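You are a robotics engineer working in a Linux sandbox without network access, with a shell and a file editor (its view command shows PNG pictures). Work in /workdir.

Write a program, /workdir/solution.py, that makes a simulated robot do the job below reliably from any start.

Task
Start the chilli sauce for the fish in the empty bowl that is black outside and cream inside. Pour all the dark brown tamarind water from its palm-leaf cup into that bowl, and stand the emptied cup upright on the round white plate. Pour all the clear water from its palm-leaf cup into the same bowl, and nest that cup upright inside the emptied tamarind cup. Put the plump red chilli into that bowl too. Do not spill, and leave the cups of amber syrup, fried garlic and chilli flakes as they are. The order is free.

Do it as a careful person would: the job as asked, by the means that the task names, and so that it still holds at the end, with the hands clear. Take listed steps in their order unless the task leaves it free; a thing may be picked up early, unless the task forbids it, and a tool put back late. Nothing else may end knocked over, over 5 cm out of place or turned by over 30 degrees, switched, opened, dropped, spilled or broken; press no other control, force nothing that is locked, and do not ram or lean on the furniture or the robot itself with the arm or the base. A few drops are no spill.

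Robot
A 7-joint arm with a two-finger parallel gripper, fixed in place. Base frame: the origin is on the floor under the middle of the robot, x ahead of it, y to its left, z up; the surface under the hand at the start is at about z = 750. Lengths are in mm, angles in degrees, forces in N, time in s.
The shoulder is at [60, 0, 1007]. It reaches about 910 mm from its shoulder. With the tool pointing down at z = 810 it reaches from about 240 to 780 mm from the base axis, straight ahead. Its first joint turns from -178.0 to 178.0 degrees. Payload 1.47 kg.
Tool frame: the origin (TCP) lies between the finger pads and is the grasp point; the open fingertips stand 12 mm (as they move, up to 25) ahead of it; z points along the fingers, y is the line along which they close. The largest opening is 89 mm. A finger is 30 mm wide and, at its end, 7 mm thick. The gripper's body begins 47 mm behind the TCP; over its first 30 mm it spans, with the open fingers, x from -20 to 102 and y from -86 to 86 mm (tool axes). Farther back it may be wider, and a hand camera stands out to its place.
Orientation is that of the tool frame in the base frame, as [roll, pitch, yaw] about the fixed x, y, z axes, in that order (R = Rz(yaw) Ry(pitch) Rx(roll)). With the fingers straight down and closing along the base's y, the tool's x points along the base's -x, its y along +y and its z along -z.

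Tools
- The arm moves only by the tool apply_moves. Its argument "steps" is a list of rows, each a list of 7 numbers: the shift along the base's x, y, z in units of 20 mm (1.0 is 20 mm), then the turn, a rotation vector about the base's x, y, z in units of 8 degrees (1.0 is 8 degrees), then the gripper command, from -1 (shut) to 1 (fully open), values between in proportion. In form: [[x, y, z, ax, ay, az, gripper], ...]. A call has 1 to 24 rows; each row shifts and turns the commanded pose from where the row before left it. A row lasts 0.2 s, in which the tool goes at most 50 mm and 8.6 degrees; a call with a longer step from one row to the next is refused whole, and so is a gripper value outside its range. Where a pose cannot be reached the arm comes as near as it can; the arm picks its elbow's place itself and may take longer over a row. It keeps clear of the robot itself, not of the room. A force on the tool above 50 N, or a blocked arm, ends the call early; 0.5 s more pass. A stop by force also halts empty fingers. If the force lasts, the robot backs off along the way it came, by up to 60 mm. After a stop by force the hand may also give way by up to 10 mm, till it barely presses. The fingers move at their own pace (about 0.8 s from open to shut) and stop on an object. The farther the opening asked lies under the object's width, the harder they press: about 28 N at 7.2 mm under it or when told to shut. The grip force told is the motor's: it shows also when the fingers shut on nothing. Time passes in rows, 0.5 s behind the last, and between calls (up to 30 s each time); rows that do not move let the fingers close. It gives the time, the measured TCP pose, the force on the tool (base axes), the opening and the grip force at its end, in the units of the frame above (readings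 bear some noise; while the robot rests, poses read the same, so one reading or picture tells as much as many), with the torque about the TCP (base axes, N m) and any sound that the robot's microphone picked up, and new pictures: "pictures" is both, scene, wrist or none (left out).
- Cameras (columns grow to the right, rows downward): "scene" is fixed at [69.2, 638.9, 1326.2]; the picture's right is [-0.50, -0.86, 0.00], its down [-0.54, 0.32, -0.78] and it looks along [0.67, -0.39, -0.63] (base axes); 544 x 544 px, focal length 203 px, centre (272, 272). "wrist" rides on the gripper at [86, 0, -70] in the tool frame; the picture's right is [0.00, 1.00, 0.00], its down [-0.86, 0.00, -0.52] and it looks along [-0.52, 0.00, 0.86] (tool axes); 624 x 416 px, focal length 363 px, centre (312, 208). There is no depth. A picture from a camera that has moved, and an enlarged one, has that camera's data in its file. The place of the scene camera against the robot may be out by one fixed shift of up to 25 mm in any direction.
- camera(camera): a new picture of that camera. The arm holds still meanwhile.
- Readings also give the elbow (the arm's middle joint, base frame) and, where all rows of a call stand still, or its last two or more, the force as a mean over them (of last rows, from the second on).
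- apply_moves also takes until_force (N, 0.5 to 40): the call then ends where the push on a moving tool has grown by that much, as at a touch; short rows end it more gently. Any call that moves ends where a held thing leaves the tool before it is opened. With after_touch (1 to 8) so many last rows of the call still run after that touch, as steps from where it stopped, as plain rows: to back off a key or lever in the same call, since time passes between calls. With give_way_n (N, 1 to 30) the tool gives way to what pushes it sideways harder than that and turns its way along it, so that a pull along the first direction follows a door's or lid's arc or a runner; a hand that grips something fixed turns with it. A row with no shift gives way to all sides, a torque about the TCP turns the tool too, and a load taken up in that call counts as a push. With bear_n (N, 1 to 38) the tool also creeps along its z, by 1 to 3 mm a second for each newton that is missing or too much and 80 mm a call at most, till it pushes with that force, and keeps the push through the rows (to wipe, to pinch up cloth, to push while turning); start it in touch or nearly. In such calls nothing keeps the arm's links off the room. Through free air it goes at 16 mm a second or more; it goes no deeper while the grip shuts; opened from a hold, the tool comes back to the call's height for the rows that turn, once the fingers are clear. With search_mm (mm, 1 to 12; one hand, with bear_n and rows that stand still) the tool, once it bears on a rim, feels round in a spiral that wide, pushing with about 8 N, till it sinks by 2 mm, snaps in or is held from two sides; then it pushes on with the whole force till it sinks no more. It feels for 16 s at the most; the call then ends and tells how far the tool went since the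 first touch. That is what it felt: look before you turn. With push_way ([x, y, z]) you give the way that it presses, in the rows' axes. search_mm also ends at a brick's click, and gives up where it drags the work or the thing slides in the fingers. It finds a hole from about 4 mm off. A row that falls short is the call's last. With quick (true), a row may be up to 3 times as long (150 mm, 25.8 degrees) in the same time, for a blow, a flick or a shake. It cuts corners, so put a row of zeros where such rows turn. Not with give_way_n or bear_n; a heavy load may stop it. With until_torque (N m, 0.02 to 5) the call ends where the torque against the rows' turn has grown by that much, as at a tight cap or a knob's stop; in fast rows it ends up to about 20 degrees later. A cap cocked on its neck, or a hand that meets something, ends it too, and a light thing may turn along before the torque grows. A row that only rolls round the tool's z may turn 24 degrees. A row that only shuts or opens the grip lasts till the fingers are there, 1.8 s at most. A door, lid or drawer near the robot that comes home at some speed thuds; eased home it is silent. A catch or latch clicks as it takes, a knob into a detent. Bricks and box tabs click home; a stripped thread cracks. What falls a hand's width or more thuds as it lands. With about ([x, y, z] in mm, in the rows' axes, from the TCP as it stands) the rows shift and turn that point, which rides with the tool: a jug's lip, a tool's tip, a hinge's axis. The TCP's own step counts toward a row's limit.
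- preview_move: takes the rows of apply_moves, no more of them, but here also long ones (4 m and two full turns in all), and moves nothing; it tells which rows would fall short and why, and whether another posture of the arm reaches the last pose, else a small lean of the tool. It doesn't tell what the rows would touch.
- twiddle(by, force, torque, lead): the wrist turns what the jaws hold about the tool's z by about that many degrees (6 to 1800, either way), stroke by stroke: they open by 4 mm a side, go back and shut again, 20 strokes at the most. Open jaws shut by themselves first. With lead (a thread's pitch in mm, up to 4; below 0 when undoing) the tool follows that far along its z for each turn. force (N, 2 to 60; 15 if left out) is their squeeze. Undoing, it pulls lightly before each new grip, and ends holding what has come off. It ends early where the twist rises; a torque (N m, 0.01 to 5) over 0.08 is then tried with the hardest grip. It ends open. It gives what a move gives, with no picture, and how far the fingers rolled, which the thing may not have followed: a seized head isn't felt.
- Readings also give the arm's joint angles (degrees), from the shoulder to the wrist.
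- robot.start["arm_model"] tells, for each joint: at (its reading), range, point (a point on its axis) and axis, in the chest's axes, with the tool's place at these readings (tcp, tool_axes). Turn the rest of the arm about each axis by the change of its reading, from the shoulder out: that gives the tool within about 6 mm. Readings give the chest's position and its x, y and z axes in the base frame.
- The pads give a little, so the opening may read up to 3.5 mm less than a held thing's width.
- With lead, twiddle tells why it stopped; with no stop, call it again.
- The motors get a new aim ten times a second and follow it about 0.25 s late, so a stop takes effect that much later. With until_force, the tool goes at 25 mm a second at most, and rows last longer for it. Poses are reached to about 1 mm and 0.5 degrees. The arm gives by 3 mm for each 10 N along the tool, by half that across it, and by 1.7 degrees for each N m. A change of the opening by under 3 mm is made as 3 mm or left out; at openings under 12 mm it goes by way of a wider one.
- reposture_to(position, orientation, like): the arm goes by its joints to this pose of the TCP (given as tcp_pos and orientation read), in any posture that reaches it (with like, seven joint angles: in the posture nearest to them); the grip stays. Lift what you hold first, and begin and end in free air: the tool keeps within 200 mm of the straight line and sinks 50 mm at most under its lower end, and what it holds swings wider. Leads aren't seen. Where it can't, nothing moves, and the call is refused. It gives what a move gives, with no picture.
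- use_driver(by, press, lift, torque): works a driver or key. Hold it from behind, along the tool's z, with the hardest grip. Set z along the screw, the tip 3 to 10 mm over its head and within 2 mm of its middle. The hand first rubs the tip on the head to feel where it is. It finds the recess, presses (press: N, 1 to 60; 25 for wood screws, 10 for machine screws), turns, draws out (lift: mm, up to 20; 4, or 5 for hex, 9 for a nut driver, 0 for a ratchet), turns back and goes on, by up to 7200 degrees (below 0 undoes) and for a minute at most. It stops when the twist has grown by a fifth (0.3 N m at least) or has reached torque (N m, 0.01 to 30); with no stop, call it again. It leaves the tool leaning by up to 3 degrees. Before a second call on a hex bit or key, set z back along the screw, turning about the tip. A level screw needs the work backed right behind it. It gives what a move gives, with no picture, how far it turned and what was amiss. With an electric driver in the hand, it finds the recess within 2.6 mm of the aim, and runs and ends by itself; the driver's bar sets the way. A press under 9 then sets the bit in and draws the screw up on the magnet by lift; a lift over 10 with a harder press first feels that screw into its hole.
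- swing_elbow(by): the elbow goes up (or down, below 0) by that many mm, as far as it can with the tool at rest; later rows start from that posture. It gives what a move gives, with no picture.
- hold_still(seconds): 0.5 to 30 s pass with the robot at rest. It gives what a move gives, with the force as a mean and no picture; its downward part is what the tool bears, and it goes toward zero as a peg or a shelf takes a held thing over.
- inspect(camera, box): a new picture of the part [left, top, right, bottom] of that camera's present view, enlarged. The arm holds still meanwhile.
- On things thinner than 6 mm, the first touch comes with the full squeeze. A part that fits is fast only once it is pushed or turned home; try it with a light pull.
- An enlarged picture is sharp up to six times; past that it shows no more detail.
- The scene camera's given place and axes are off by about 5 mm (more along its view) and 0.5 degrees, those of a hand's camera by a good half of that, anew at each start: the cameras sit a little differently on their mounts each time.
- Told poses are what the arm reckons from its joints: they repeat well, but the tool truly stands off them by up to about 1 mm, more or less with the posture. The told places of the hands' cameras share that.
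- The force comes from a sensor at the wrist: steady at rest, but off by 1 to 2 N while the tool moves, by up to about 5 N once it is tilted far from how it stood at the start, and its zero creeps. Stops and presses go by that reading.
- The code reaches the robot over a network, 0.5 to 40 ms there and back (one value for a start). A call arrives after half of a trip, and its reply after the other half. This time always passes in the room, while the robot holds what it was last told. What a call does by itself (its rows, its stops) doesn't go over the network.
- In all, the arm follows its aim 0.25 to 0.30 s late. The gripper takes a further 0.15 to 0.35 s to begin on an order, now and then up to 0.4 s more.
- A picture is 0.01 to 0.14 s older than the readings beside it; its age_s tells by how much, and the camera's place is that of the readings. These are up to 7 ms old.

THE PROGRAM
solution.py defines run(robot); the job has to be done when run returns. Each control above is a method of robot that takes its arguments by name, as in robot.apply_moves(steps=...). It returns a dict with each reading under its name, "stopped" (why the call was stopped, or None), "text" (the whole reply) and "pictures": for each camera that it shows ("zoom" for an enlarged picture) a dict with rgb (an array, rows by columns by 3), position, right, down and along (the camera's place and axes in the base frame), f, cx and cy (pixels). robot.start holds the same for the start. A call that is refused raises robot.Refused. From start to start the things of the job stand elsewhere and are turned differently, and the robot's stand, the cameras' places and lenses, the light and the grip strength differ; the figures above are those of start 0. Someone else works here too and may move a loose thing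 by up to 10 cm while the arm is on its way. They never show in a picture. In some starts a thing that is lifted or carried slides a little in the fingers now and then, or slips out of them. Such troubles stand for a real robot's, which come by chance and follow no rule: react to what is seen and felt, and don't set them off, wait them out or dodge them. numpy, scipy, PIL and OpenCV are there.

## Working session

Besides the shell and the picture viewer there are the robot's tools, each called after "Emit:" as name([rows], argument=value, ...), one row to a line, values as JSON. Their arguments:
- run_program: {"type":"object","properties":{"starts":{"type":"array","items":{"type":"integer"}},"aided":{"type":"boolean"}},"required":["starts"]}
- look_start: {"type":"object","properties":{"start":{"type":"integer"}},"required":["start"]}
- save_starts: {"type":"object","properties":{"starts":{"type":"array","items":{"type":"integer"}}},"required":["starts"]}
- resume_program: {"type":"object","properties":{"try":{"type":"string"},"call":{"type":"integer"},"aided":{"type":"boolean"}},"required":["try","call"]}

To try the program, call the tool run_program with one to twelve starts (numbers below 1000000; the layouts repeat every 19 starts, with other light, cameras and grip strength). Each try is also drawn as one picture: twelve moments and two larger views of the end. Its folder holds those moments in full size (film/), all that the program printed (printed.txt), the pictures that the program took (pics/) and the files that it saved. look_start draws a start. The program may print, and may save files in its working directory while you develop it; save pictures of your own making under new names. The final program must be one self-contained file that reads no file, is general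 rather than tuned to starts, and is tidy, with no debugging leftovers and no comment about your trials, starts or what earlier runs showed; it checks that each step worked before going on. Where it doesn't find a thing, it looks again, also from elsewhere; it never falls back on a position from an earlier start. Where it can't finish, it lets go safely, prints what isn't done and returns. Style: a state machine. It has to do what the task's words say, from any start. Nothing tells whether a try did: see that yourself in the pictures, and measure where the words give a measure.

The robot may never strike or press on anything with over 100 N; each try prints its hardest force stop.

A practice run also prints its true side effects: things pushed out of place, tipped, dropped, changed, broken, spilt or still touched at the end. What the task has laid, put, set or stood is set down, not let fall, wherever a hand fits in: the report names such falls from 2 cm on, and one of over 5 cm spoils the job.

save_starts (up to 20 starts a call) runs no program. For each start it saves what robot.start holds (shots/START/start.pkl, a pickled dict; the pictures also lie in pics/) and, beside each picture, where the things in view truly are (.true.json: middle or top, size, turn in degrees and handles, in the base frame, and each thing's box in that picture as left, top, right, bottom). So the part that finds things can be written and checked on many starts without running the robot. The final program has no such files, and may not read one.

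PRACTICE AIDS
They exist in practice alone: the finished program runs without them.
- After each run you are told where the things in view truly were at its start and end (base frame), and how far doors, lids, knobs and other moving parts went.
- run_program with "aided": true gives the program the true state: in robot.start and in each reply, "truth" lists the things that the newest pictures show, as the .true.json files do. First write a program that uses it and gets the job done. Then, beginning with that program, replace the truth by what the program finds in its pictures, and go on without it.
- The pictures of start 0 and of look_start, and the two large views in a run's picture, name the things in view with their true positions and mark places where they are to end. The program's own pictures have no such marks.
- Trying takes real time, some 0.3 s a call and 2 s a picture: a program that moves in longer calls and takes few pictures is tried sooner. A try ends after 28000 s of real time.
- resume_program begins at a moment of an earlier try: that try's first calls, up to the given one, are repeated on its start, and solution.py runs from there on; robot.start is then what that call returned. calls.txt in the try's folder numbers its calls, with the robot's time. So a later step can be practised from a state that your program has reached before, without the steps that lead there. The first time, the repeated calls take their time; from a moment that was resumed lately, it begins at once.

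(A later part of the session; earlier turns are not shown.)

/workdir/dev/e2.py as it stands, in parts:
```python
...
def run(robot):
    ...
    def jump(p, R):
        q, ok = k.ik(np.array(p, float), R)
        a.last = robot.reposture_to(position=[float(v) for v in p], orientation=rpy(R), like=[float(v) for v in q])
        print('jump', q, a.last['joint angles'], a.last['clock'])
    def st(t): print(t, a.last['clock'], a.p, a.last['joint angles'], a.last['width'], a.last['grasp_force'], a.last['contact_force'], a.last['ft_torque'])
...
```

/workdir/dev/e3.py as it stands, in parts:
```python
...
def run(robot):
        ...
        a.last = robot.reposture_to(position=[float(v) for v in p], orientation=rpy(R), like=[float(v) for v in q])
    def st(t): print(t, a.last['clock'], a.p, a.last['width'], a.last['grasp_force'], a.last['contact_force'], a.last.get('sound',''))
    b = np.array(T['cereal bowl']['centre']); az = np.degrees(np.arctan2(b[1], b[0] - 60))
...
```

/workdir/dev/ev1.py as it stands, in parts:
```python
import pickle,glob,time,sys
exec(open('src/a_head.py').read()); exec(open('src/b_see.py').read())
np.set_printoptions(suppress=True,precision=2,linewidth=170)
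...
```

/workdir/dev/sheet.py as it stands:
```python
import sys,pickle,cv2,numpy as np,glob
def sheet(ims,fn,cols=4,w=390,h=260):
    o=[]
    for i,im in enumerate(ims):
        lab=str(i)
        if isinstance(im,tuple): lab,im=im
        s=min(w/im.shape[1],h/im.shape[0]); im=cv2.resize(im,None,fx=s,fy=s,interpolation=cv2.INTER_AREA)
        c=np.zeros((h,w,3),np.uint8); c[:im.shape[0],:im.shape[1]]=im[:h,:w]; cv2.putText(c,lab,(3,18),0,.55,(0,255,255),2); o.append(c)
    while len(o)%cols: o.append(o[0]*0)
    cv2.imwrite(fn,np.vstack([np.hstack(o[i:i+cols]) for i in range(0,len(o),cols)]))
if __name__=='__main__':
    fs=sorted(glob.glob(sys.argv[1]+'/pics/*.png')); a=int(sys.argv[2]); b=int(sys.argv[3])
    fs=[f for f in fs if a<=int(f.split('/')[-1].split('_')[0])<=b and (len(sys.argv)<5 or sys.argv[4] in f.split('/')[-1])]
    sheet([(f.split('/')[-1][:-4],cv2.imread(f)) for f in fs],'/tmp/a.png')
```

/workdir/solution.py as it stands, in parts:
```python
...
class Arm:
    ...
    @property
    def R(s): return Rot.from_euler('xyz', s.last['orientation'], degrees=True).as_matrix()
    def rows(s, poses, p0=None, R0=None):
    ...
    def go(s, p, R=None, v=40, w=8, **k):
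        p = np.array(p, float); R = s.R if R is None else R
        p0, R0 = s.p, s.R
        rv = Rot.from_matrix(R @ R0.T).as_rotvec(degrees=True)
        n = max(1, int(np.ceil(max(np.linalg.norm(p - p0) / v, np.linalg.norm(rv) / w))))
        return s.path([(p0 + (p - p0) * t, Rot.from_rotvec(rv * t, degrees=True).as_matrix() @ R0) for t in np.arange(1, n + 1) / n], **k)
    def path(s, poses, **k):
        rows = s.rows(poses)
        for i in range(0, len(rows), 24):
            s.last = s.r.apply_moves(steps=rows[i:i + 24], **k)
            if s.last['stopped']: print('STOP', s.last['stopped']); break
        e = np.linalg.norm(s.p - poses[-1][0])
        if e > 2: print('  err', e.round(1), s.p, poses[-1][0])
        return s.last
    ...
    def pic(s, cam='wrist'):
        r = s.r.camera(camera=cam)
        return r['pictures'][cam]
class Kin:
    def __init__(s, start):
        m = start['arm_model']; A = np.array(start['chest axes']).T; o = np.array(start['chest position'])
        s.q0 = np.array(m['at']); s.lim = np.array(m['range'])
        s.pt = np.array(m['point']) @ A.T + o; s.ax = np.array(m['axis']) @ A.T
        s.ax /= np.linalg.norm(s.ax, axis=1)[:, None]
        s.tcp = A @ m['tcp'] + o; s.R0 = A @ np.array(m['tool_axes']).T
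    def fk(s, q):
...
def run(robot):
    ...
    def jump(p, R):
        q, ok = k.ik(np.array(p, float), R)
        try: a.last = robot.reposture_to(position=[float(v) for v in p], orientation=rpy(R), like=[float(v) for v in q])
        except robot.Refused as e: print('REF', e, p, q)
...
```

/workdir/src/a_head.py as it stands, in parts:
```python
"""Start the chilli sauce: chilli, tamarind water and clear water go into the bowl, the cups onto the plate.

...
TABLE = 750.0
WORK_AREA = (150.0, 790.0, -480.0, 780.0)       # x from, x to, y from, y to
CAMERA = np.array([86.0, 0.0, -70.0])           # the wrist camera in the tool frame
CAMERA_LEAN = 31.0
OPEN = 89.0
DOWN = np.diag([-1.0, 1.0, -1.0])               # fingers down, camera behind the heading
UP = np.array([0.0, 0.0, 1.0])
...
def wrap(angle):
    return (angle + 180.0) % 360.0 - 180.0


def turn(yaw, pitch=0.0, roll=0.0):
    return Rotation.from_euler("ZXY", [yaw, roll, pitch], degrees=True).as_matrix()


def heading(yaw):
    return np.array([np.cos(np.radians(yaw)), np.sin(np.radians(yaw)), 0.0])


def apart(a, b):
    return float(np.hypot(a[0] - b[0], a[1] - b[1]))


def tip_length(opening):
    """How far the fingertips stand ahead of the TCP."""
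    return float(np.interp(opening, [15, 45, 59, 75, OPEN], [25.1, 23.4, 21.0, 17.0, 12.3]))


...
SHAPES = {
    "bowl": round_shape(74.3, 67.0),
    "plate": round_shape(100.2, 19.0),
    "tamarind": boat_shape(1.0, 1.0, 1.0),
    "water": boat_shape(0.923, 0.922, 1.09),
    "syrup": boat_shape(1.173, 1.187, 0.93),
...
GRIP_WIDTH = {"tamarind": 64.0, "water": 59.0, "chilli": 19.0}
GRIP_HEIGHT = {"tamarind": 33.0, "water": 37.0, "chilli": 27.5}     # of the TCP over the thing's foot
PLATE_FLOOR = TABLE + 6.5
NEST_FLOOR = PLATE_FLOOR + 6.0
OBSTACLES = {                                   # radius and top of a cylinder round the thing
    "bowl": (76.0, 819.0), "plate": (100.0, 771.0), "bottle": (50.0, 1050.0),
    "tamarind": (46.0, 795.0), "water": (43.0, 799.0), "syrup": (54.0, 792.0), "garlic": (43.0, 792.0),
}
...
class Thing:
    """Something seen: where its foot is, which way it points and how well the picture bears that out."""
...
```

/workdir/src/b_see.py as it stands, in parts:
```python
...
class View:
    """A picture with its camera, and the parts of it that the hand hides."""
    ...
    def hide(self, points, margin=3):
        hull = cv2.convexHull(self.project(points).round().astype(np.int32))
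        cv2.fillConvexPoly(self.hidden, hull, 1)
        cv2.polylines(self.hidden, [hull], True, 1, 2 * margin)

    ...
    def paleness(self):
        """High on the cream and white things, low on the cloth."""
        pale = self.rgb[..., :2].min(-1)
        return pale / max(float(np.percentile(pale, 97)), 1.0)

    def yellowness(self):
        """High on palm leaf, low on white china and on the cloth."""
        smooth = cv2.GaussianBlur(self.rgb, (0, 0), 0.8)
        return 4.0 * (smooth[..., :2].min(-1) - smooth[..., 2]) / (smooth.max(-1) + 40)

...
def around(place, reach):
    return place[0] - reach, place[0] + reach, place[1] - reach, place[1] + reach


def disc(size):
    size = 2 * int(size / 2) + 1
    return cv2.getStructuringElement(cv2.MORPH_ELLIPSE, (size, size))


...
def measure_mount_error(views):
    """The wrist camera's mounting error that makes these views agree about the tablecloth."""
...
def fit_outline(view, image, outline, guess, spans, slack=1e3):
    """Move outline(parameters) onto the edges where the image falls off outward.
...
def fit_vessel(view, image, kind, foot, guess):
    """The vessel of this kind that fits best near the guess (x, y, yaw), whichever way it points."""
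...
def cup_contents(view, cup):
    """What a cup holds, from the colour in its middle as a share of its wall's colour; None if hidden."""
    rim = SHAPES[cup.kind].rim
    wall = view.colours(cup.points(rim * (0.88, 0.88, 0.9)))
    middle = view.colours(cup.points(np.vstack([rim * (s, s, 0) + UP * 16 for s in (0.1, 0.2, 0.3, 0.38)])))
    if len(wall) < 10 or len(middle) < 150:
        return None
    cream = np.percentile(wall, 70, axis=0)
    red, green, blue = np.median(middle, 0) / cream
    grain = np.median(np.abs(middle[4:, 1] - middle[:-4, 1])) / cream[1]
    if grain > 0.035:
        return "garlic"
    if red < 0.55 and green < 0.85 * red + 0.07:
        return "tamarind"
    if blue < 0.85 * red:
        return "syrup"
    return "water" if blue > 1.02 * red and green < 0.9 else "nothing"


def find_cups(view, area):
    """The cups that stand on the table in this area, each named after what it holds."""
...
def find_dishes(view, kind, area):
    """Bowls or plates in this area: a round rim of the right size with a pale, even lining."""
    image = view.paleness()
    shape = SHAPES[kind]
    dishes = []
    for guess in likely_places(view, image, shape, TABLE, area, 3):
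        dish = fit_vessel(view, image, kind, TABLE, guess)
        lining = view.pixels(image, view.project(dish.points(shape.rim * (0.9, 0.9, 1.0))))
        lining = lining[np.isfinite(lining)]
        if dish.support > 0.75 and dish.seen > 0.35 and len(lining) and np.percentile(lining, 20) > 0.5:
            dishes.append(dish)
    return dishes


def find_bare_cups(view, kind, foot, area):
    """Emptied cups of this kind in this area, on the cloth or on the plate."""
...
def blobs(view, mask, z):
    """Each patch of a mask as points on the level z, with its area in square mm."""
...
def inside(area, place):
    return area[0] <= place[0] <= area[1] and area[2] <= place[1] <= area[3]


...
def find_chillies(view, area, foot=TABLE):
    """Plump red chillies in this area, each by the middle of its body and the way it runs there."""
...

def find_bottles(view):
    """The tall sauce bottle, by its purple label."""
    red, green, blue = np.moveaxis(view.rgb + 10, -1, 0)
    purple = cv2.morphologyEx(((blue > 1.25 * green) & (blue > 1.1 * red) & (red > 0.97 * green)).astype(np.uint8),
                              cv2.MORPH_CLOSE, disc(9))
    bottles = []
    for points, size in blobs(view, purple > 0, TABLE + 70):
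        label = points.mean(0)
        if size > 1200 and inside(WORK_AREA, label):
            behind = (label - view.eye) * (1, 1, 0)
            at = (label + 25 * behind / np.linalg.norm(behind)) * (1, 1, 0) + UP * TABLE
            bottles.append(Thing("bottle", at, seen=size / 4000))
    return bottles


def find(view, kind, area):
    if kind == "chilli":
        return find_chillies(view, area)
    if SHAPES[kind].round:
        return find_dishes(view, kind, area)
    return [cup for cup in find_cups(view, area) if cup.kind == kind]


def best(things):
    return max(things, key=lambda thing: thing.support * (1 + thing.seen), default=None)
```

View /tmp/a.png

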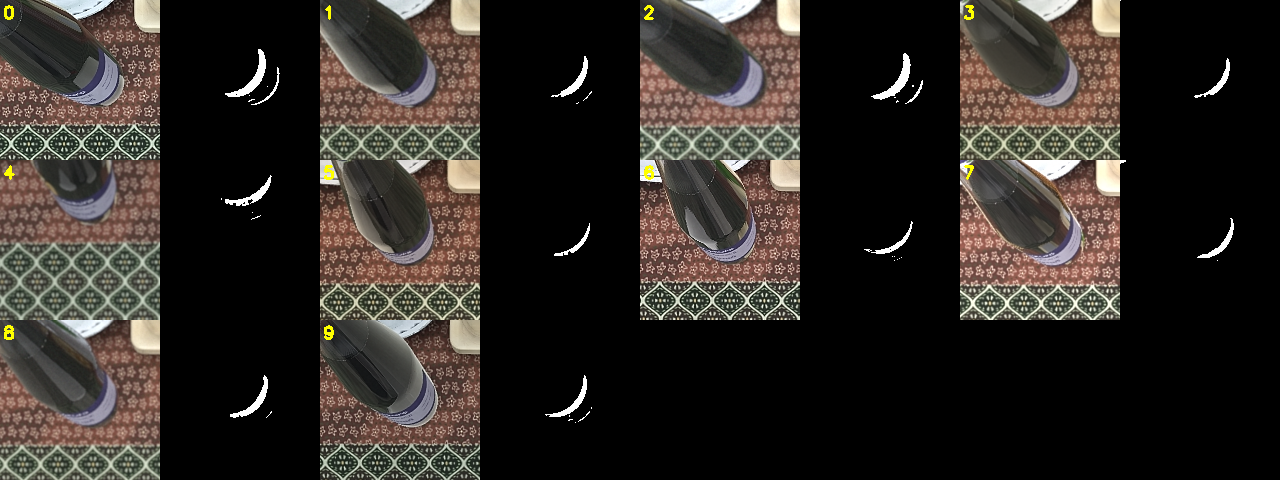

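```bash
cd /workdir; python3 - <<'E'
s=open('src/b_see.py').read()
a=s.index('def find_bottles'); b=s.index('def find(view')
s=s[:a]+'''def find_bottles(view):
    """The tall sauce bottle, by the purple band of its label (its purple cap shows farther from the camera)."""
    white = np.percentile(view.rgb.reshape(-1, 3), 97, axis=0)
    red, green, blue = np.moveaxis((view.rgb + 10) / white, -1, 0)
    purple = ((blue > 1.15 * green) & (blue > 1.1 * red) & (red > 0.93 * green)).astype(np.uint8)
    bottles = []
    for points, size in blobs(view, cv2.morphologyEx(purple, cv2.MORPH_CLOSE, disc(9)) > 0, TABLE + 70):
        label = points.mean(0)
        if size > 150 and inside(WORK_AREA, label):
            behind = (label - view.eye) * (1, 1, 0)
            bottles.append(Thing("bottle", label + 25 * behind / np.linalg.norm(behind) - 70 * UP, seen=size / 1000))
    return sorted(bottles, key=lambda bottle: apart(bottle.at, view.eye))[:1]


'''+s[b:]
s=s.replace("dish.support > 0.75 and dish.seen > 0.35","dish.support > 0.87 and dish.seen > 0.35")
s=s.replace('''    if grain > 0.035:''','''    if cream[:2].min() < 0.4 * np.percentile(view.rgb[::4, ::4, 1], 97):
        return None
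    if grain > 0.035:''')
s=s.replace('''def best(things)''','''def fit_held_cup(view, kind, rim_at):
    """How a cup has moved in the fingers; rim_at(moved) gives its rim for (along, across, up, pitch)."""
    fits = [fit_outline(view, view.yellowness(), rim_at, guess, (7.0, 4.0, 2.5, 2.0), slack=(8.0, 3.0, 8.0, 10.0))
            for guess in [(0, 0, 0, 0)]]
    return max(fits, key=lambda fit: fit[1])


def best(things)''')
open('src/b_see.py','w').write(s)
E
cat > src/c_arm.py <<'E'
# ---------------------------------------------------------------- moving

class Setback(Exception):
    """A step did not work out; the state machine decides how to go on."""


class Dropped(Setback):
    """The held thing has left the fingers."""


@dataclass(frozen=True, eq=False)
class Pose:
    """Place and attitude of the hand or of what it holds. A positive pitch dips the end at the heading."""
    at: np.ndarray
    yaw: float
    pitch: float = 0.0
    roll: float = 0.0

    @property
    def axes(self):
        return turn(self.yaw, self.pitch, self.roll)

    def shifted(self, by):
        return replace(self, at=self.at + by)

    def at_height(self, z):
        return replace(self, at=np.array([self.at[0], self.at[1], z]))


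@dataclass(frozen=True, eq=False)
class Hold:
    """Where the tool is in the frame of the held thing."""
    shift: np.ndarray
    axes: np.ndarray

    def tool(self, pose):
        return pose.at + pose.axes @ self.shift, pose.axes @ self.axes


BARE = Hold(np.zeros(3), DOWN)


def finger_points(opening, side):
    """Corners of one finger and its linkage in the tool frame."""
    tip = tip_length(opening)
    return np.array([(x, side * (opening / 2 + y), z) for x in (-16, 16)
                     for y, z in ((-1, tip), (8, tip), (-1, -47), (25, tip - 38), (42, -47))])


def hand_points(opening):
    """Points on the outside of the fingers, the gripper's body, the camera and the wrist."""
    body = [(x, y, z) for x, y in ((-22, 0), (-22, 45), (-22, -45), (60, 0), (104, 18), (104, -18)) for z in (-47, -95)]
    wrist = [(48 * c, 48 * s, z) for c, s, _ in map(heading, range(0, 360, 60)) for z in (-130, -200, -280)]
    return np.vstack([finger_points(opening, 1), finger_points(opening, -1), body, wrist])


class Kinematics:
    """The arm's joints, to tell beforehand which poses it reaches with its elbow up."""
    EASY = np.array([(-120, 120), (-48, 100), (-1, 1), (38, 174), (-120, 120), (-20, 150), (-169, 169)])

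    def __init__(self, start):
        model = start["arm_model"]
        chest, origin = np.array(start["chest axes"]), np.array(start["chest position"])
        self.angles = np.array(model["at"])
        self.points = np.array(model["point"]) @ chest + origin
        self.axes = np.array(model["axis"]) @ chest
        self.axes /= np.linalg.norm(self.axes, axis=1, keepdims=True)
        self.tcp = np.array(model["tcp"]) @ chest + origin
        self.tool_axes = (np.array(model["tool_axes"]) @ chest).T
        self.shoulder = self.points[0]

    def bearing(self, place):
        return float(np.degrees(np.arctan2(place[1] - self.shoulder[1], place[0] - self.shoulder[0])))

    def forward(self, angles):
        spin, shift, points, axes = np.eye(3), np.zeros(3), [], []
        turns = Rotation.from_rotvec(self.axes * (angles - self.angles)[:, None], degrees=True).as_matrix()
        for point, axis, joint in zip(self.points, self.axes, turns):
            points.append(spin @ point + shift)
            axes.append(spin @ axis)
            shift = shift + spin @ (point - joint @ point)
            spin = spin @ joint
        return spin @ self.tcp + shift, spin @ self.tool_axes, np.array(points), np.array(axes)

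    def posture(self, tcp, tool_axes):
        """Joint angles for this tool pose, or None if it is not within easy reach."""
        bearing = self.bearing(tcp)
        facing = np.degrees(np.arctan2(-tool_axes[0, 1], tool_axes[1, 1]))
        angles = np.array([bearing, 10, 0, 100, 0, 70, wrap(bearing + 180 + facing)], float)
        angles[6] = wrap(bearing + 180 - np.degrees(np.arctan2(-tool_axes[0, 1], tool_axes[1, 1])))
        for _ in range(30):
            place, attitude, points, axes = self.forward(angles)
            miss = np.r_[(tcp - place) / 300, Rotation.from_matrix(tool_axes @ attitude.T).as_rotvec()]
            if np.abs(miss).max() < 5e-4:
                easy = np.all((angles >= self.EASY[:, 0]) & (angles <= self.EASY[:, 1]))
                return angles if easy else None
            jacobian = np.vstack([np.cross(axes, place - points).T / 300, axes.T])
            jacobian[:, 2] = 0
            change = jacobian.T @ np.linalg.solve(jacobian @ jacobian.T + 1e-4 * np.eye(6), miss)
            angles += np.degrees(change * min(1.0, 0.4 / np.abs(change).max()))
        return None


class Arm:
    """Smooth, checked moves of the hand or of what it holds, and pictures from the wrist."""

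    def __init__(self, robot):
        self.robot = robot
        self.reading = robot.start
        self.joints = Kinematics(robot.start)
        self.command = float(np.clip(2 * self.opening / OPEN - 1, -1, 1))
        self.hold = BARE
        self.held_width = None
        self.mount_error = np.zeros(6)

    @property
    def opening(self):
        return self.reading["width"]

    @property
    def tool(self):
        attitude = Rotation.from_euler("xyz", self.reading["orientation"], degrees=True)
        return np.array(self.reading["tcp_pos"], float), attitude.as_matrix()

    @property
    def pose(self):
        tcp, tool_axes = self.tool
        axes = tool_axes @ self.hold.axes.T
        yaw, roll, pitch = Rotation.from_matrix(axes).as_euler("ZXY", degrees=True)
        return Pose(tcp - axes @ self.hold.shift, yaw, pitch, roll)

    def outward(self, place, twist=0.0):
        """The yaw that has the camera facing away from the robot, plus a twist of the last joint."""
        return self.joints.bearing(place) + 180.0 + twist

    def twist(self, pose):
        return wrap(pose.yaw - self.outward(pose.at))

    def reaches(self, pose):
        return self.joints.posture(*self.hold.tool(pose)) is not None

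    def hand(self, pose, opening=None):
        tcp, tool_axes = self.hold.tool(pose)
        return hand_points(opening or self.opening) @ tool_axes.T + tcp

    def between(self, start, goal, share, tuck=0.0):
        """A pose on the way: straight, but round the robot's column and never through the last joint's end."""
        at = start.at + (goal.at - start.at) * share
        radius = apart(at, self.joints.shoulder)
        least = min(apart(start.at, self.joints.shoulder), apart(goal.at, self.joints.shoulder), 300.0)
        wanted = max(radius - tuck * np.sin(np.pi * share), least)
        at = at + heading(self.joints.bearing(at)) * (wanted - radius)
        twist, pitch, roll = (a + (b - a) * share for a, b in (
            (self.twist(start), self.twist(goal)), (start.pitch, goal.pitch), (start.roll, goal.roll)))
        return Pose(at, self.outward(at, twist), pitch, roll)

    def move(self, goal, speed=200.0, spin=38.0, tuck=0.0):
        """Go to the goal, easing in and out; speed and spin are the top rates, per second."""
        start = self.pose
        self.follow(lambda share: self.between(start, goal, share, tuck), speed, spin)

    def follow(self, path, speed, spin):
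        tools = [self.hold.tool(path(share)) for share in np.linspace(0, 1, 21)]
        steps = np.array([self._step(a, b) for a, b in zip(tools, tools[1:])])
        seconds = 20 * max(np.linalg.norm(steps[:, :3], axis=1).max() / speed,
                           np.linalg.norm(steps[:, 3:], axis=1).max() / spin)
        parts = int(np.ceil(seconds / 4.0 + 1e-6))
        rates = np.ones(int(np.ceil(seconds / parts / 0.2)) + 3)
        ramp = np.minimum(np.arange(len(rates)), np.arange(len(rates))[::-1])
        rates = np.minimum((ramp + 1) / 4.0, rates)
        for part in range(parts):
            self._run([path((part + share) / parts) for share in np.cumsum(rates) / rates.sum()])
            if self.reading["stopped"]:
                raise Setback(f"the move was stopped ({self.reading['stopped']})")
        if np.linalg.norm(self.tool[0] - tools[-1][0]) > 8:
            raise Setback("the arm fell short of its goal")

    def lower(self, goal, force=3.5):
        """Go slowly to the goal; tells whether a touch ended the move."""
        start = self.pose
        count = int(np.clip(np.linalg.norm(goal.at - start.at) / 3.0, 2, 24))
        self._run([self.between(start, goal, share) for share in np.arange(1, count + 1) / count], until_force=force)
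        return bool(self.reading["stopped"])

    def reposture(self, pose):
        """Go by the joints to the elbow-up posture for this pose."""
        tcp, tool_axes = self.hold.tool(pose)
        angles = self.joints.posture(tcp, tool_axes)
        if angles is None:
            raise Setback("the pose is out of reach")
        orientation = Rotation.from_matrix(tool_axes).as_euler("xyz", degrees=True)
        self._call("reposture_to", position=tcp.tolist(), orientation=orientation.tolist(), like=angles.tolist())

    def grip(self, opening):
        self.command = float(np.clip(2 * opening / OPEN - 1, -1, 1))
        self._call("apply_moves", steps=[[0, 0, 0, 0, 0, 0, self.command]])

    def take_up(self, pose):
        """From now on, move the thing in the fingers, which has this pose."""
        tcp, tool_axes = self.tool
        self.hold = Hold(pose.axes.T @ (tcp - pose.at), pose.axes.T @ tool_axes)
        self.held_width = self.opening

    def let_go(self, opening):
        self.hold, self.held_width = BARE, None
        self.grip(opening)

    def wait(self, seconds):
        self._call("hold_still", seconds=seconds)

    def look(self):
        self._call("camera", camera="wrist")
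        return self.view()

    def view(self):
        view = View(self.reading["pictures"]["wrist"], self.mount_error)
        tcp, tool_axes = self.tool
        for side in (1, -1):
            view.hide(finger_points(self.opening, side) @ tool_axes.T + tcp)
        return view

    @staticmethod
    def _step(a, b):
        return np.r_[b[0] - a[0], Rotation.from_matrix(b[1] @ a[1].T).as_rotvec(degrees=True)]

    def _run(self, poses, **options):
        tools = [self.tool] + [self.hold.tool(pose) for pose in poses]
        rows = [(self._step(a, b) / (20, 20, 20, 8, 8, 8)).tolist() + [self.command] for a, b in zip(tools, tools[1:])]
        self._call("apply_moves", steps=rows, **options)

    def _call(self, name, **arguments):
        try:
            reply = getattr(self.robot, name)(**arguments)
        except self.robot.Refused as refusal:
            raise Setback(f"{name} was refused ({refusal})") from None
        self.reading = {**self.reading, **reply}
        if self.held_width is not None and self.opening < self.held_width - 7:
            self.hold, self.held_width = BARE, None
            raise Dropped("the thing slipped out of the fingers")


E
python3 - <<'E'
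s=open('/workdir/src/c_arm.py').read()
s=s.replace('''        angles = np.array([bearing, 10, 0, 100, 0, 70, wrap(bearing + 180 + facing)], float)
        angles[6] = wrap(bearing + 180 - np.degrees(np.arctan2(-tool_axes[0, 1], tool_axes[1, 1])))
''','''        angles = np.array([bearing, 10, 0, 100, 0, 70, wrap(bearing + 180 - facing)], float)
''')
open('/workdir/src/c_arm.py','w').write(s)
E
cat > src/d_job.py <<'E'
# ---------------------------------------------------------------- the job

CUPS = ("tamarind", "water")
CLEAR = 842.0                                   # whatever travels keeps its underside above this
SURVEY = [np.array([490.0, y, TABLE]) for y in (150.0, 470.0, -170.0)]
POUR_TILT = 80.0
GOALS = {
    "chilli": "the chilli is not in the bowl",
    "tamarind poured": "the tamarind water is not all in the bowl",
    "tamarind placed": "the tamarind cup does not stand on the plate",
    "water poured": "the clear water is not all in the bowl",
    "water placed": "the water cup is not nested in the tamarind cup",
}


class Job:
    """The state machine. Each state is a method that checks its own work and returns the next state."""

    def __init__(self, robot):
        self.arm = Arm(robot)
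        self.things = {}                        # the latest sight of each thing
        self.done = set()
        self.tries = dict.fromkeys(("chilli",) + CUPS + ("survey", "check"), 0)
        self.item = None                        # what is being handled
        self.flip = 0.0                         # 180 when the held cup's high end is at the heading

    def run(self):
        state = self.survey
        for _ in range(120):
            if state is None:
                break
            try:
                state = state()
            except Setback as setback:
                print(f"{state.__name__}: {setback}")
                state = self.recover(state, setback)
        for goal, lack in GOALS.items():
            if goal not in self.done:
                print(f"Not done: {lack}.")

    def recover(self, state, setback):
        return None

    # ------------------------------------------------------------ states

    def survey(self):
        """Photograph the table from above, calibrate the camera on the cloth and note where things are."""
        arm = self.arm
        views = [arm.view()]
        arm.grip(OPEN)
        for place in SURVEY:
            pose = self.viewpoint(place, 520.0, 180.0, CAMERA_LEAN, CAMERA_LEAN)
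            if place is SURVEY[0]:
                arm.reposture(pose)
            else:
                arm.move(pose)
            views.append(arm.look())
        arm.mount_error = measure_mount_error(views)
        seen = [thing for view in views[1:] for thing in (
            find_cups(view, WORK_AREA) + find_dishes(view, "bowl", WORK_AREA) + find_dishes(view, "plate", WORK_AREA)
            + find_chillies(view, WORK_AREA) + find_bottles(view))]
        for kind in {thing.kind for thing in seen}:
            self.things[kind] = best([thing for thing in seen if thing.kind == kind])
        return self.choose

    def choose(self):
        """Take up the next part of the job that is still open."""
        for item in ("chilli",) + CUPS:
            if (item if item == "chilli" else f"{item} placed") not in self.done and self.tries[item] < 5:
                self.tries[item] += 1
                self.item = item
                return self.pick
        return self.check

    def pick(self):
        """Find the item, grip it from above and lift it."""
        arm, kind = self.arm, self.item
        opening = 52.0 if kind == "chilli" else OPEN
        arm.grip(opening)
        thing = self.search(kind, 230.0)
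        for _ in range(4):
            grasp = self.plan_grasp(thing, opening)
            self.travel(grasp.shifted(UP * 52))
            nearer = self.spot(kind, arm.look(), thing.at)
            if nearer is None:
                raise Setback(f"the {kind} is not where it was")
            moved, thing = apart(nearer.at, thing.at), nearer
            if moved < 8:
                break
        grasp = self.plan_grasp(thing, opening, near=grasp.yaw)
        arm.move(grasp.shifted(UP * 45))
        if arm.lower(grasp) and arm.pose.at[2] > grasp.at[2] + 4:
            raise Setback("the fingers met something on the way down")
        arm.grip(GRIP_WIDTH[kind] - 14)
        if abs(arm.opening - GRIP_WIDTH[kind]) > 6 or arm.reading["grasp_force"] < 5:
            raise Setback(f"the fingers did not close on the {kind}")
        self.flip = 0.0 if abs(wrap(thing.yaw - grasp.yaw)) < 90 else 180.0
        across = heading(grasp.yaw + 90)
        centred = thing.at + across * ((arm.pose.at - UP * 0 - thing.at) @ across)
        arm.take_up(Pose(centred, grasp.yaw))
        del self.things[kind]
        arm.move(arm.pose.at_height(CLEAR), speed=70.0)
        if kind == "chilli":
            return self.lay_chilli
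        return self.pour if f"{kind} poured" not in self.done else self.set_cup

    def lay_chilli(self):
        """Lower the chilli into the bowl until it touches, and let go."""
        arm = self.arm
        bowl = self.search("bowl", 230.0)
        for _ in range(4):
            over = self.first_reachable(Pose(bowl.at + UP * (CLEAR - TABLE), arm.outward(bowl.at, twist), pitch)
                                        for pitch in (0, -6, -12) for twist in (0, 30, -30))
            self.travel(over)
            bowl, moved = self.confirm(bowl)
            if not moved:
                break
        arm.move(replace(over, at=bowl.at + UP * 45), speed=100.0)
        arm.lower(replace(over, at=bowl.at + UP * 10), force=2.5)
        arm.let_go(42.0)
        arm.move(arm.pose.at_height(CLEAR + 60))
        self.done.add("chilli")
        return self.choose

    def pour(self):
        """Tip the cup over its end, with the lip above the middle of the bowl, until it is empty."""
        arm, kind = self.arm, self.item
        self.follow_cup(arm.look())
        bowl = self.search("bowl", 200.0)
        for _ in range(4):
            tipped = self.plan_pour(bowl)
            self.travel(tipped(0.0))
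            bowl, moved = self.confirm(bowl)
            if not moved:
                break
        tipped = self.plan_pour(bowl)
        arm.move(tipped(0.0), speed=60.0)
        arm.follow(lambda share: tipped(POUR_TILT * share), speed=60.0, spin=11.0)
        arm.wait(1.5)
        self.follow_cup(arm.look())
        arm.follow(lambda share: tipped(POUR_TILT * (1 - share)), speed=120.0, spin=25.0)
        self.follow_cup(arm.look())
        self.done.add(f"{kind} poured")
        return self.set_cup

    def set_cup(self):
        """Stand the tamarind cup on the plate, or nest the water cup in it."""
        arm, kind = self.arm, self.item
        plate = self.search("plate", 270.0)
        if kind == "tamarind":
            floor = PLATE_FLOOR
            spot = plate.at
            yaws = [arm.outward(spot, twist) for twist in (90, -90, 60, -60, 30, -30, 0)]
        else:
            floor = NEST_FLOOR
            lower = self.cup_on_plate("tamarind", PLATE_FLOOR)
            spot = lower.at
            yaws = [lower.yaw + self.flip, lower.yaw + self.flip + 180]
        seat = self.first_reachable(Pose(np.array([*spot[:2], floor]), yaw) for yaw in yaws)
        self.travel(seat.shifted(UP * (35 if kind == "tamarind" else 55)))
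        self.follow_cup(arm.look())
        arm.move(seat.shifted(UP * (15 if kind == "tamarind" else 40)), speed=80.0)
        touched = arm.lower(seat.shifted(UP * -6))
        print('  set', touched, arm.pose.at[2] - floor)
        arm.let_go(OPEN - 5)
        arm.move(arm.pose.shifted(UP * 55))
        arm.grip(OPEN)
        self.search("plate", 270.0)
        self.things[kind] = self.cup_on_plate(kind, floor)
        self.done.add(f"{kind} placed")
        return self.choose

    def check(self):
        self.search("bowl", 260.0)
        return None

    # ------------------------------------------------------------ looking

    def look(self):
        """A picture with the held thing masked out."""
        view = self.arm.look()
        if self.arm.held_width is not None:
            view.hide(self.held_points(self.arm.pose), margin=6)
        return view

    def held_points(self, pose):
        if self.item == "chilli":
            local = np.array([(x, y, 9.0) for x in (-55, 55) for y in (-22, 22)])
        else:
            rim = SHAPES[self.item].rim[::3] @ turn(self.flip).T
            local = np.vstack([rim, rim * (0.45, 0.55, 0.0)])
        return local @ pose.axes.T + pose.at

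    def spot(self, kind, view, near):
        self.view = view
        thing = best(find(view, kind, WORK_AREA if near is None else around(near, 130.0)))
        if thing:
            self.things[kind] = thing
        return thing

    def search(self, kind, distance):
        """Look closely at a thing; if it is not there, look from higher up and then over the whole table."""
        for _ in range(3):
            if kind in self.things:
                place = self.things[kind].at
                self.look_from(place + UP * 30, distance)
                thing = self.spot(kind, self.look(), place)
                if thing and apart(thing.at, place) < 45:
                    return thing
                if thing:
                    continue
            last = [self.things.pop(kind).at] if kind in self.things else []
            for place in last + SURVEY:
                self.look_from(place, 400.0)
                if self.spot(kind, self.look(), None):
                    break
            else:
                break
        raise Setback(f"the {kind} cannot be found")

    def confirm(self, dish):
        """The dish as it is seen from here or, if it has gone, found anew; and whether it has moved."""
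        view = self.look()
        again = fit_vessel(view, view.paleness(), dish.kind, TABLE, (*dish.at[:2], 0.0))
        print('  confirm', again, apart(again.at, dish.at))
        if again.support > 0.7 and again.seen > 0.12 and apart(again.at, dish.at) < 6:
            return dish, False
        return self.search(dish.kind, 250.0), True

    def cup_on_plate(self, kind, floor):
        cups = find_bare_cups(self.view, kind, floor, around(self.things["plate"].at, 70.0))
        print('  on plate', cups)
        if not cups:
            raise Setback(f"the {kind} cup is not on the plate")
        return best(cups)

    def follow_cup(self, view):
        pose = self.arm.pose
        rim = SHAPES[self.item].rim @ turn(self.flip).T
        grip = self.arm.hold.shift

        def rim_at(moved):
            return ((rim - grip) @ turn(0.0, moved[3]).T + grip + moved[:3]) @ pose.axes.T + pose.at
        print('  held', fit_held_cup(view, self.item, rim_at))

    # ------------------------------------------------------------ planning

    def clearance(self, pose, opening=None, but=()):
        """The least gap between the hand in this pose and the things on the table."""
        points = self.arm.hand(pose, opening)
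        gaps = [np.inf]
        for kind, thing in self.things.items():
            if kind in OBSTACLES and kind not in but:
                radius, top = OBSTACLES[kind]
                aside = np.linalg.norm(points[:, :2] - thing.at[:2], axis=1) - radius
                gaps.append(np.maximum(aside, points[:, 2] - top - (thing.at[2] - TABLE)).min())
        return float(min(gaps))

    def first_reachable(self, poses, gap=12.0):
        for pose in poses:
            if self.arm.reaches(pose) and self.clearance(pose, but=("plate", "bowl") + CUPS) > gap:
                return pose
        raise Setback("the place is out of reach")

    def viewpoint(self, place, distance, yaw, pitch, off_axis):
        """The pose that has the place in view, off_axis degrees from the fingers' direction."""
        pose = Pose(np.zeros(3), yaw, pitch)
        tcp, tool_axes = self.arm.hold.tool(pose)
        ray = turn(0.0, -off_axis) @ UP
        return replace(pose, at=place - tool_axes @ (CAMERA + distance * ray) - tcp)

    def look_from(self, place, distance):
        """Bring the camera about this far from the place; a cup with something in it stays level."""
        arm = self.arm
        holding = arm.held_width is not None
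        level = holding and self.item in CUPS and f"{self.item} poured" not in self.done
        lean = float(np.interp(apart(place, arm.joints.shoulder), [330, 520], [0, 25]))
        pitches = [0.0] if level else [lean, lean + 12, lean - 12]
        now = float(np.clip(arm.twist(arm.pose), -90, 90)) if holding else 0.0
        poses = (self.viewpoint(place, distance + further, arm.outward(place, twist), pitch, 15.0 if holding else 25.0)
                 for further in (0, 50, -50, -100) for pitch in pitches for twist in (now, 0, 45, -45, 90, -90))
        self.travel(self.first_reachable((pose for pose in poses if self.underside(pose) > CLEAR - 12), gap=35.0))

    def underside(self, pose):
        points = self.arm.hand(pose)
        if self.arm.held_width is not None:
            points = np.vstack([points, self.held_points(pose)])
        return float(points[:, 2].min())

    def travel(self, goal):
        """Go to the goal above everything low and round the bottle."""
        arm = self.arm
        speed = 110.0 if arm.held_width is not None else 220.0

        def raised(pose):
            return pose.shifted(UP * max(0.0, CLEAR - 12 - self.underside(pose)))

        if apart(arm.pose.at, goal.at) < 15 and abs(wrap(arm.pose.yaw - goal.yaw)) < 15:
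            arm.move(goal, speed)
            return
        if raised(arm.pose).at[2] > arm.pose.at[2] + 3:
            arm.move(raised(arm.pose), speed)
        start, end = arm.pose, raised(goal)

        def room(tuck):
            return min(self.clearance(arm.between(start, end, share, tuck), but=set(OBSTACLES) - {"bottle"})
                       for share in np.linspace(0.1, 0.9, 9))

        arm.move(end, speed, tuck=max((0.0, 60.0, 130.0), key=lambda tuck: min(room(tuck), 40.0)))
        if end.at[2] > goal.at[2] + 0.5:
            arm.move(goal, speed)

    def plan_grasp(self, thing, opening, near=None):
        """The grip across the thing that leans least, keeps clear of its neighbours and can be lifted."""
        arm = self.arm
        at = thing.at + UP * GRIP_HEIGHT[thing.kind]
        leans = sorted(((pitch, roll) for pitch in range(-12, 13, 3) for roll in range(-6, 7, 3)),
                       key=lambda lean: abs(lean[0]) + 3 * abs(lean[1]))
        options = []
        for yaw in (thing.yaw, thing.yaw + 180.0):
            if near is not None and abs(wrap(yaw - near)) > 90:
                continue
            for pitch, roll in leans:
                pose = Pose(at, yaw, pitch, roll)
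                if abs(arm.twist(pose)) < 160 and arm.reaches(pose) and arm.reaches(pose.shifted(UP * (CLEAR - TABLE))):
                    room = self.clearance(pose, opening, but=(thing.kind,))
                    cost = abs(pitch) + 3 * abs(roll) + abs(arm.twist(pose)) / 20 + 3 * max(0.0, 12 - room)
                    options.append((cost, pose))
                    break
        if not options:
            raise Setback(f"the {thing.kind} is out of reach")
        return min(options, key=lambda option: option[0])[1]

    def plan_pour(self, bowl):
        """The held cup's pose for each tilt, facing a way in which the arm can tip it fully."""
        arm = self.arm
        rim = SHAPES[self.item].rim @ turn(self.flip).T
        lip = rim[np.argmax(rim[:, 0])]

        def facing(yaw):
            def tipped(tilt):
                height = np.interp(tilt, [0, 35, 80], [CLEAR - 8 + lip[2], 835, 828])
                return Pose(bowl.at + UP * (height - TABLE) - turn(yaw, tilt) @ lip, yaw, tilt)
            return tipped

        side = 1.0 if arm.twist(arm.pose) > -20 else -1.0
        for twist in (90, 105, 75, 120, 60, -90, -105, -75, -120, -60):
            tipped = facing(arm.outward(bowl.at, side * twist))
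            poses = [tipped(tilt) for tilt in (0, 30, 60, POUR_TILT + 10)]
            if all(arm.reaches(pose) and self.clearance(pose, but=("bowl",)) > 15 for pose in poses):
                return tipped
        raise Setback("the arm cannot tip the cup over the bowl")


def run(robot):
    Job(robot).run()
E
cat > dev/harness.py <<'E'


# ---- development harness
import pickle as _pk
class _Spy:
    def __init__(s, robot):
        s._r = robot; s.Refused = robot.Refused; s.start = robot.start; s.log = []; s.n = 0; s.job = None
    def __getattr__(s, name):
        f = getattr(s._r, name)
        def g(**k):
            r = f(**k); s.n += 1
            j = s.job
            s.log.append(dict(n=s.n, name=name, reply={a: b for a, b in r.items() if a != 'pictures'}, item=j.item, flip=j.flip, hold=(j.arm.hold.shift, j.arm.hold.axes), held=j.arm.held_width, err=j.arm.mount_error, state=s.state))
            if r.get('stopped') and 'as much as was asked' not in r['stopped']: print('  #', s.n, 'STOPPED', r['stopped'][:150])
            for line in r['text'].split('\n'):
                if 'sound' in line or 'out of reach' in line: print('  #', s.n, line[:200])
            return r
        return g
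def run(robot):
    np.set_printoptions(suppress=True, precision=1, linewidth=170)
    import builtins, traceback, sys
    f = open('log.txt', 'w')
    global print
    def print(*a):
        t = ' '.join(str(x) for x in a).replace('np.float64', ''); f.write(t + '\n'); f.flush()
        if not t.startswith(' '): builtins.print(t[:200])
    spy = _Spy(robot); job = Job(spy); spy.job = job; spy.state = ''
    for name in ('survey', 'choose', 'pick', 'lay_chilli', 'pour', 'set_cup', 'check', 'put_aside', 'retire', 'stand', 'nest', 'inspect_plate', 'inspect_bowl'):
        if hasattr(job, name):
            def mk(fn, name):
                def w():
                    spy.state = name; print(' >', name, job.item, 'call', spy.n, 't', job.arm.reading['clock'], 'J', job.arm.reading['joint angles'])
                    return fn()
                w.__name__ = name
                return w
            setattr(job, name, mk(getattr(job, name), name))
    try: job.run()
    finally: _pk.dump(spy.log, open('log.pkl', 'wb'))
E
cat > mk.sh <<'E'
cd /workdir
cat src/a_head.py src/b_see.py src/c_arm.py src/d_job.py > solution.py
[ "$1" = final ] || cat dev/harness.py >> solution.py
python3 -m py_compile solution.py
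E
sh mk.sh
```

```text
(no output)
```

Emit:
run_program(starts=[0,12], aided=true)

```text
start 0: the program ran to its end; ended at 142 s after 80 calls; force stops 0; side effects: none; picture: runs/006_start0/film.png
truly, at the start (base frame, mm): tamarind cup middle [606.0, 247.0, 772.0], turned -175.0 degrees; cereal bowl middle [331.0, 125.0, 784.0], turned 173.0 degrees; side plate middle [304.0, 355.0, 760.0], turned 108.0 degrees; water cup middle [625.0, 127.0, 774.0], turned -103.0 degrees; plump red chilli middle [558.0, -192.0, 759.0], turned -154.0 degrees; palm syrup cup middle [662.0, -46.0, 770.0], turned -110.0 degrees
truly, at the end (base frame, mm): tamarind cup middle [303.0, 358.0, 778.0], turned -34.0 degrees; cereal bowl middle [330.0, 125.0, 784.0], turned 173.0 degrees; side plate middle [304.0, 355.0, 760.0], turned 108.0 degrees; water cup middle [625.0, 127.0, 774.0], turned -103.0 degrees; plump red chilli middle [318.0, 122.0, 772.0], turned -160.0 degrees; palm syrup cup middle [662.0, -46.0, 770.0], turned -110.0 degrees; small banana leaf middle [772.0, 255.0, 771.0], its own corners [[715.0, 347.0, 775.0], [714.0, 170.0, 774.0], [828.0, 165.0, 770.0], [838.0, 341.0, 770.0]], 100% lying open; crispy fried fish middle [813.0, 250.0, 788.0], turned -95.0 degrees; chopping board middle [790.0, 256.0, 760.0], turned -91.0 degrees; kitchen paper middle [812.0, 245.0, 773.0], its own corners [[750.0, 380.0, 781.0], [727.0, 123.0, 785.0], [875.0, 109.0, 774.0], [897.0, 366.0, 789.0]], 100% lying open; garlic cup middle [626.0, 370.0, 770.0], turned 28.0 degrees; large banana leaf middle [807.0, -144.0, 754.0], its own corners [[711.0, 6.0, 778.0], [718.0, -303.0, 764.0], [910.0, -295.0, 750.0], [899.0, 14.0, 770.0]], 100%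 lying open; sugar bowl middle [753.0, -204.0, 778.0], turned -97.0 degrees; fish sauce bottle middle [637.0, 521.0, 895.0], turned -90.0 degrees; cap middle [637.0, 521.0, 1034.0], turned -90.0 degrees
pick: the water is not where it was
Not done: the clear water is not all in the bowl.
Not done: the water cup is not nested in the tamarind cup.

start 12: the program ran to its end; ended at 199 s after 110 calls; force stops 0; side effects: tamarind cup tipped; red chilli broken; picture: runs/006_start12/film.png
truly, at the start (base frame, mm): tamarind cup middle [683.0, 362.0, 772.0], turned -104.0 degrees; cereal bowl middle [475.0, 123.0, 784.0], turned 169.0 degrees; side plate middle [467.0, 421.0, 760.0], turned -146.0 degrees; water cup middle [675.0, 228.0, 774.0], turned 116.0 degrees; plump red chilli middle [455.0, -258.0, 759.0], turned 130.0 degrees
truly, at the end (base frame, mm): tamarind cup middle [438.0, 434.0, 789.0], turned -62.0 degrees; cereal bowl middle [474.0, 123.0, 784.0], turned 169.0 degrees; side plate middle [467.0, 421.0, 760.0], turned -146.0 degrees; water cup middle [448.0, 481.0, 786.0], turned 30.0 degrees; plump red chilli middle [471.0, 121.0, 772.0], turned -164.0 degrees; palm syrup cup middle [712.0, 54.0, 770.0], turned -110.0 degrees; sugar bowl middle [803.0, -104.0, 778.0], turned -97.0 degrees
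```

```bash
cd /workdir; cat runs/006_start0/log.txt | cut -c1-260; echo; cat runs/006_start12/log.txt | cut -c1-260; python3 dev/sheet.py runs/006_start12 9 150
```

```text
 > survey None call 0 t 0.0 J [73.4, -46.5, -42.9, 121.1, -29.9, 95.6, -142.5]
 > choose None call 7 t 12.3 J [20.2, -39.2, -35.0, 122.8, -15.6, 60.5, -10.1]
 > pick chilli call 7 t 12.3 J [20.2, -39.2, -35.0, 122.8, -15.6, 60.5, -10.1]
 > lay_chilli chilli call 17 t 32.5 J [12.7, 24.8, -37.5, 106.8, 18.4, 54.4, -62.9]
  confirm Thing(kind='bowl', at=array([329.1, 125.1, 750. ]), yaw=(-0.44295418287728694), support=0.9768899756311219, seen=0.6777777777777778) 1.9956785166256568
 > choose chilli call 25 t 47.2 J [29.2, -30.3, -4.5, 156.1, -2.7, 53.9, 2.0]
 > pick tamarind call 25 t 47.2 J [29.2, -30.3, -4.5, 156.1, -2.7, 53.9, 2.0]
 > pour tamarind call 35 t 64.3 J [30.8, 29.9, -7.7, 91.9, 4.1, 58.5, 17.3]
  held (array([-1.1, -0.7,  2. ,  0.1]), 0.9507512444558868, 0.3888888888888889)
  confirm Thing(kind='bowl', at=array([328.9, 125.8, 750. ]), yaw=(0.0), support=0.0, seen=0.0) 0.0
  confirm Thing(kind='bowl', at=array([330.1, 127.5, 750. ]), yaw=(0.0), support=0.0, seen=0.0) 0.0
  confirm Thing(kind='bowl', at=array([329.8, 127.2, 750. ]), yaw=(0.0), support=0.0, seen=0.0) 0.0
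  confirm Thing(kind='bowl', at=array([330.1, 127.6, 750. ]), yaw=(0.0), support=0.0, seen=0.0) 0.0
  held (array([-0.2, -0.1,  1.6, -0.4]), 0.785835506684921, 0.4027777777777778)
  held (array([ 0.7,  0. , -0.2, -0.7]), 0.9518022470669798, 0.4444444444444444)
 > set_cup tamarind call 61 t 108.8 J [12.1, -24.6, 3.9, 158.3, 1.6, 46.3, 79.4]
  held (array([-0.8,  0.7,  0.9, -0.3]), 0.9212845567966561, 0.4305555555555556)
  set True -0.699772259440806
  on plate [Thing(kind='tamarind', at=array([302.7, 359. , 756.5]), yaw=(-34.27982253524351), support=0.9696360527087422, seen=1.0)]
 > choose tamarind call 74 t 133.1 J [33.0, -19.3, 21.3, 141.1, 10.9, 44.0, -8.5]
 > pick water call 74 t 133.1 J [33.0, -19.3, 21.3, 141.1, 10.9, 44.0, -8.5]
pick: the water is not where it was
Not done: the clear water is not all in the bowl.
Not done: the water cup is not nested in the tamarind cup.

 > survey None call 0 t 0.0 J [56.3, -28.4, 0.1, 123.6, 0.0, 84.8, -123.7]
 > choose None call 7 t 12.2 J [21.6, -39.8, -35.6, 122.7, -17.1, 60.7, -8.8]
 > pick chilli call 7 t 12.2 J [21.6, -39.8, -35.6, 122.7, -17.1, 60.7, -8.8]
 > lay_chilli chilli call 17 t 32.4 J [10.1, 13.8, -46.2, 122.0, 13.4, 49.2, 6.5]
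  confirm Thing(kind='bowl', at=array([474.4, 121.6, 750. ]), yaw=(0.0599856138261714), support=0.9945106545005238, seen=0.6888888888888889) 1.2113594731399255
 > choose chilli call 25 t 47.0 J [43.0, -2.1, -26.5, 130.3, -0.9, 51.9, 0.4]
 > pick tamarind call 25 t 47.0 J [43.0, -2.1, -26.5, 130.3, -0.9, 51.9, 0.4]
 > pour tamarind call 35 t 64.8 J [30.0, 57.6, -2.8, 45.9, 7.3, 72.3, -49.3]
  held (array([-0.8, -0. ,  0.5,  0.9]), 0.8949002809322689, 0.3194444444444444)
  confirm Thing(kind='bowl', at=array([473.3, 121.8, 750. ]), yaw=(0.0), support=0.0, seen=0.0) 0.0
  confirm Thing(kind='bowl', at=array([474.2, 122. , 750. ]), yaw=(0.0), support=0.0, seen=0.0) 0.0
  confirm Thing(kind='bowl', at=array([473.7, 122. , 750. ]), yaw=(0.0), support=0.0, seen=0.0) 0.0
  confirm Thing(kind='bowl', at=array([473.8, 122. , 750. ]), yaw=(0.0), support=0.0, seen=0.0) 0.0
  held (array([-1.5, -0.1,  1.8,  1.1]), 0.943399826586258, 0.3194444444444444)
  held (array([-1.2,  0.1,  1.7,  0.9]), 0.9582700584106243, 0.3194444444444444)
 > set_cup tamarind call 61 t 108.9 J [29.7, 1.1, -8.9, 133.7, 9.5, 45.0, -92.4]
  held (array([-0.7, -0.5,  1.8,  0.7]), 0.9625063357305529, 0.3333333333333333)
  set True -0.39542654871411287
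  on plate [Thing(kind='tamarind', at=array([467.2, 420.5, 756.5]), yaw=(-44.232041180286444), support=0.9671596457154867, seen=1.0)]
 > choose tamarind call 73 t 127.3 J [57.7, -0.5, -11.9, 129.9, -0.7, 25.8, 0.2]
 > pick water call 73 t 127.3 J [57.7, -0.5, -11.9, 129.9, -0.7, 25.8, 0.2]
 > pour water call 83 t 145.7 J [42.1, 46.5, -34.6, 71.1, 25.9, 69.6, 71.7]
  held (array([ 5.7,  0.2, -7.3, -8.6]), 0.9492650978345757, 0.375)
  confirm Thing(kind='bowl', at=array([473.7, 123.4, 750. ]), yaw=(-10.719626542796135), support=0.9985625212934204, seen=0.3) 0.995137505624122
  held (array([  4.5,  -0.2,   0.4, -16. ]), 0.9807009501013508, 0.2638888888888889)
  held (array([-2.4,  0.3,  0.1, -2.1]), 0.8827408830805102, 0.3333333333333333)
 > set_cup water call 95 t 169.2 J [63.7, 1.0, -53.6, 133.3, 1.5, 45.6, 82.4]
  on plate [Thing(kind='tamarind', at=array([466.9, 420.7, 756.5]), yaw=(-44.5094940853852), support=0.960814878069088, seen=1.0)]
  held (array([  9. ,  -0.1,  -9.4, -10.7]), 0.8584030875631947, 0.3888888888888889)
  set True 6.6967444470461714
  on plate [Thing(kind='water', at=array([447.1, 478.5, 762.5]), yaw=(-153.54418772671818), support=0.7184814051131994, seen=1.0), Thing(kind='water', at=array([448.5, 480.3, 762.5]), yaw=(30.643211432146046), support=0.8415276502609779, seen=1.0)]
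 > choose water call 108 t 195.8 J [53.0, -0.5, -7.1, 129.9, -0.1, 25.7, 0.3]
 > check water call 108 t 195.8 J [53.0, -0.5, -7.1, 129.9, -0.1, 25.7, 0.3]
```

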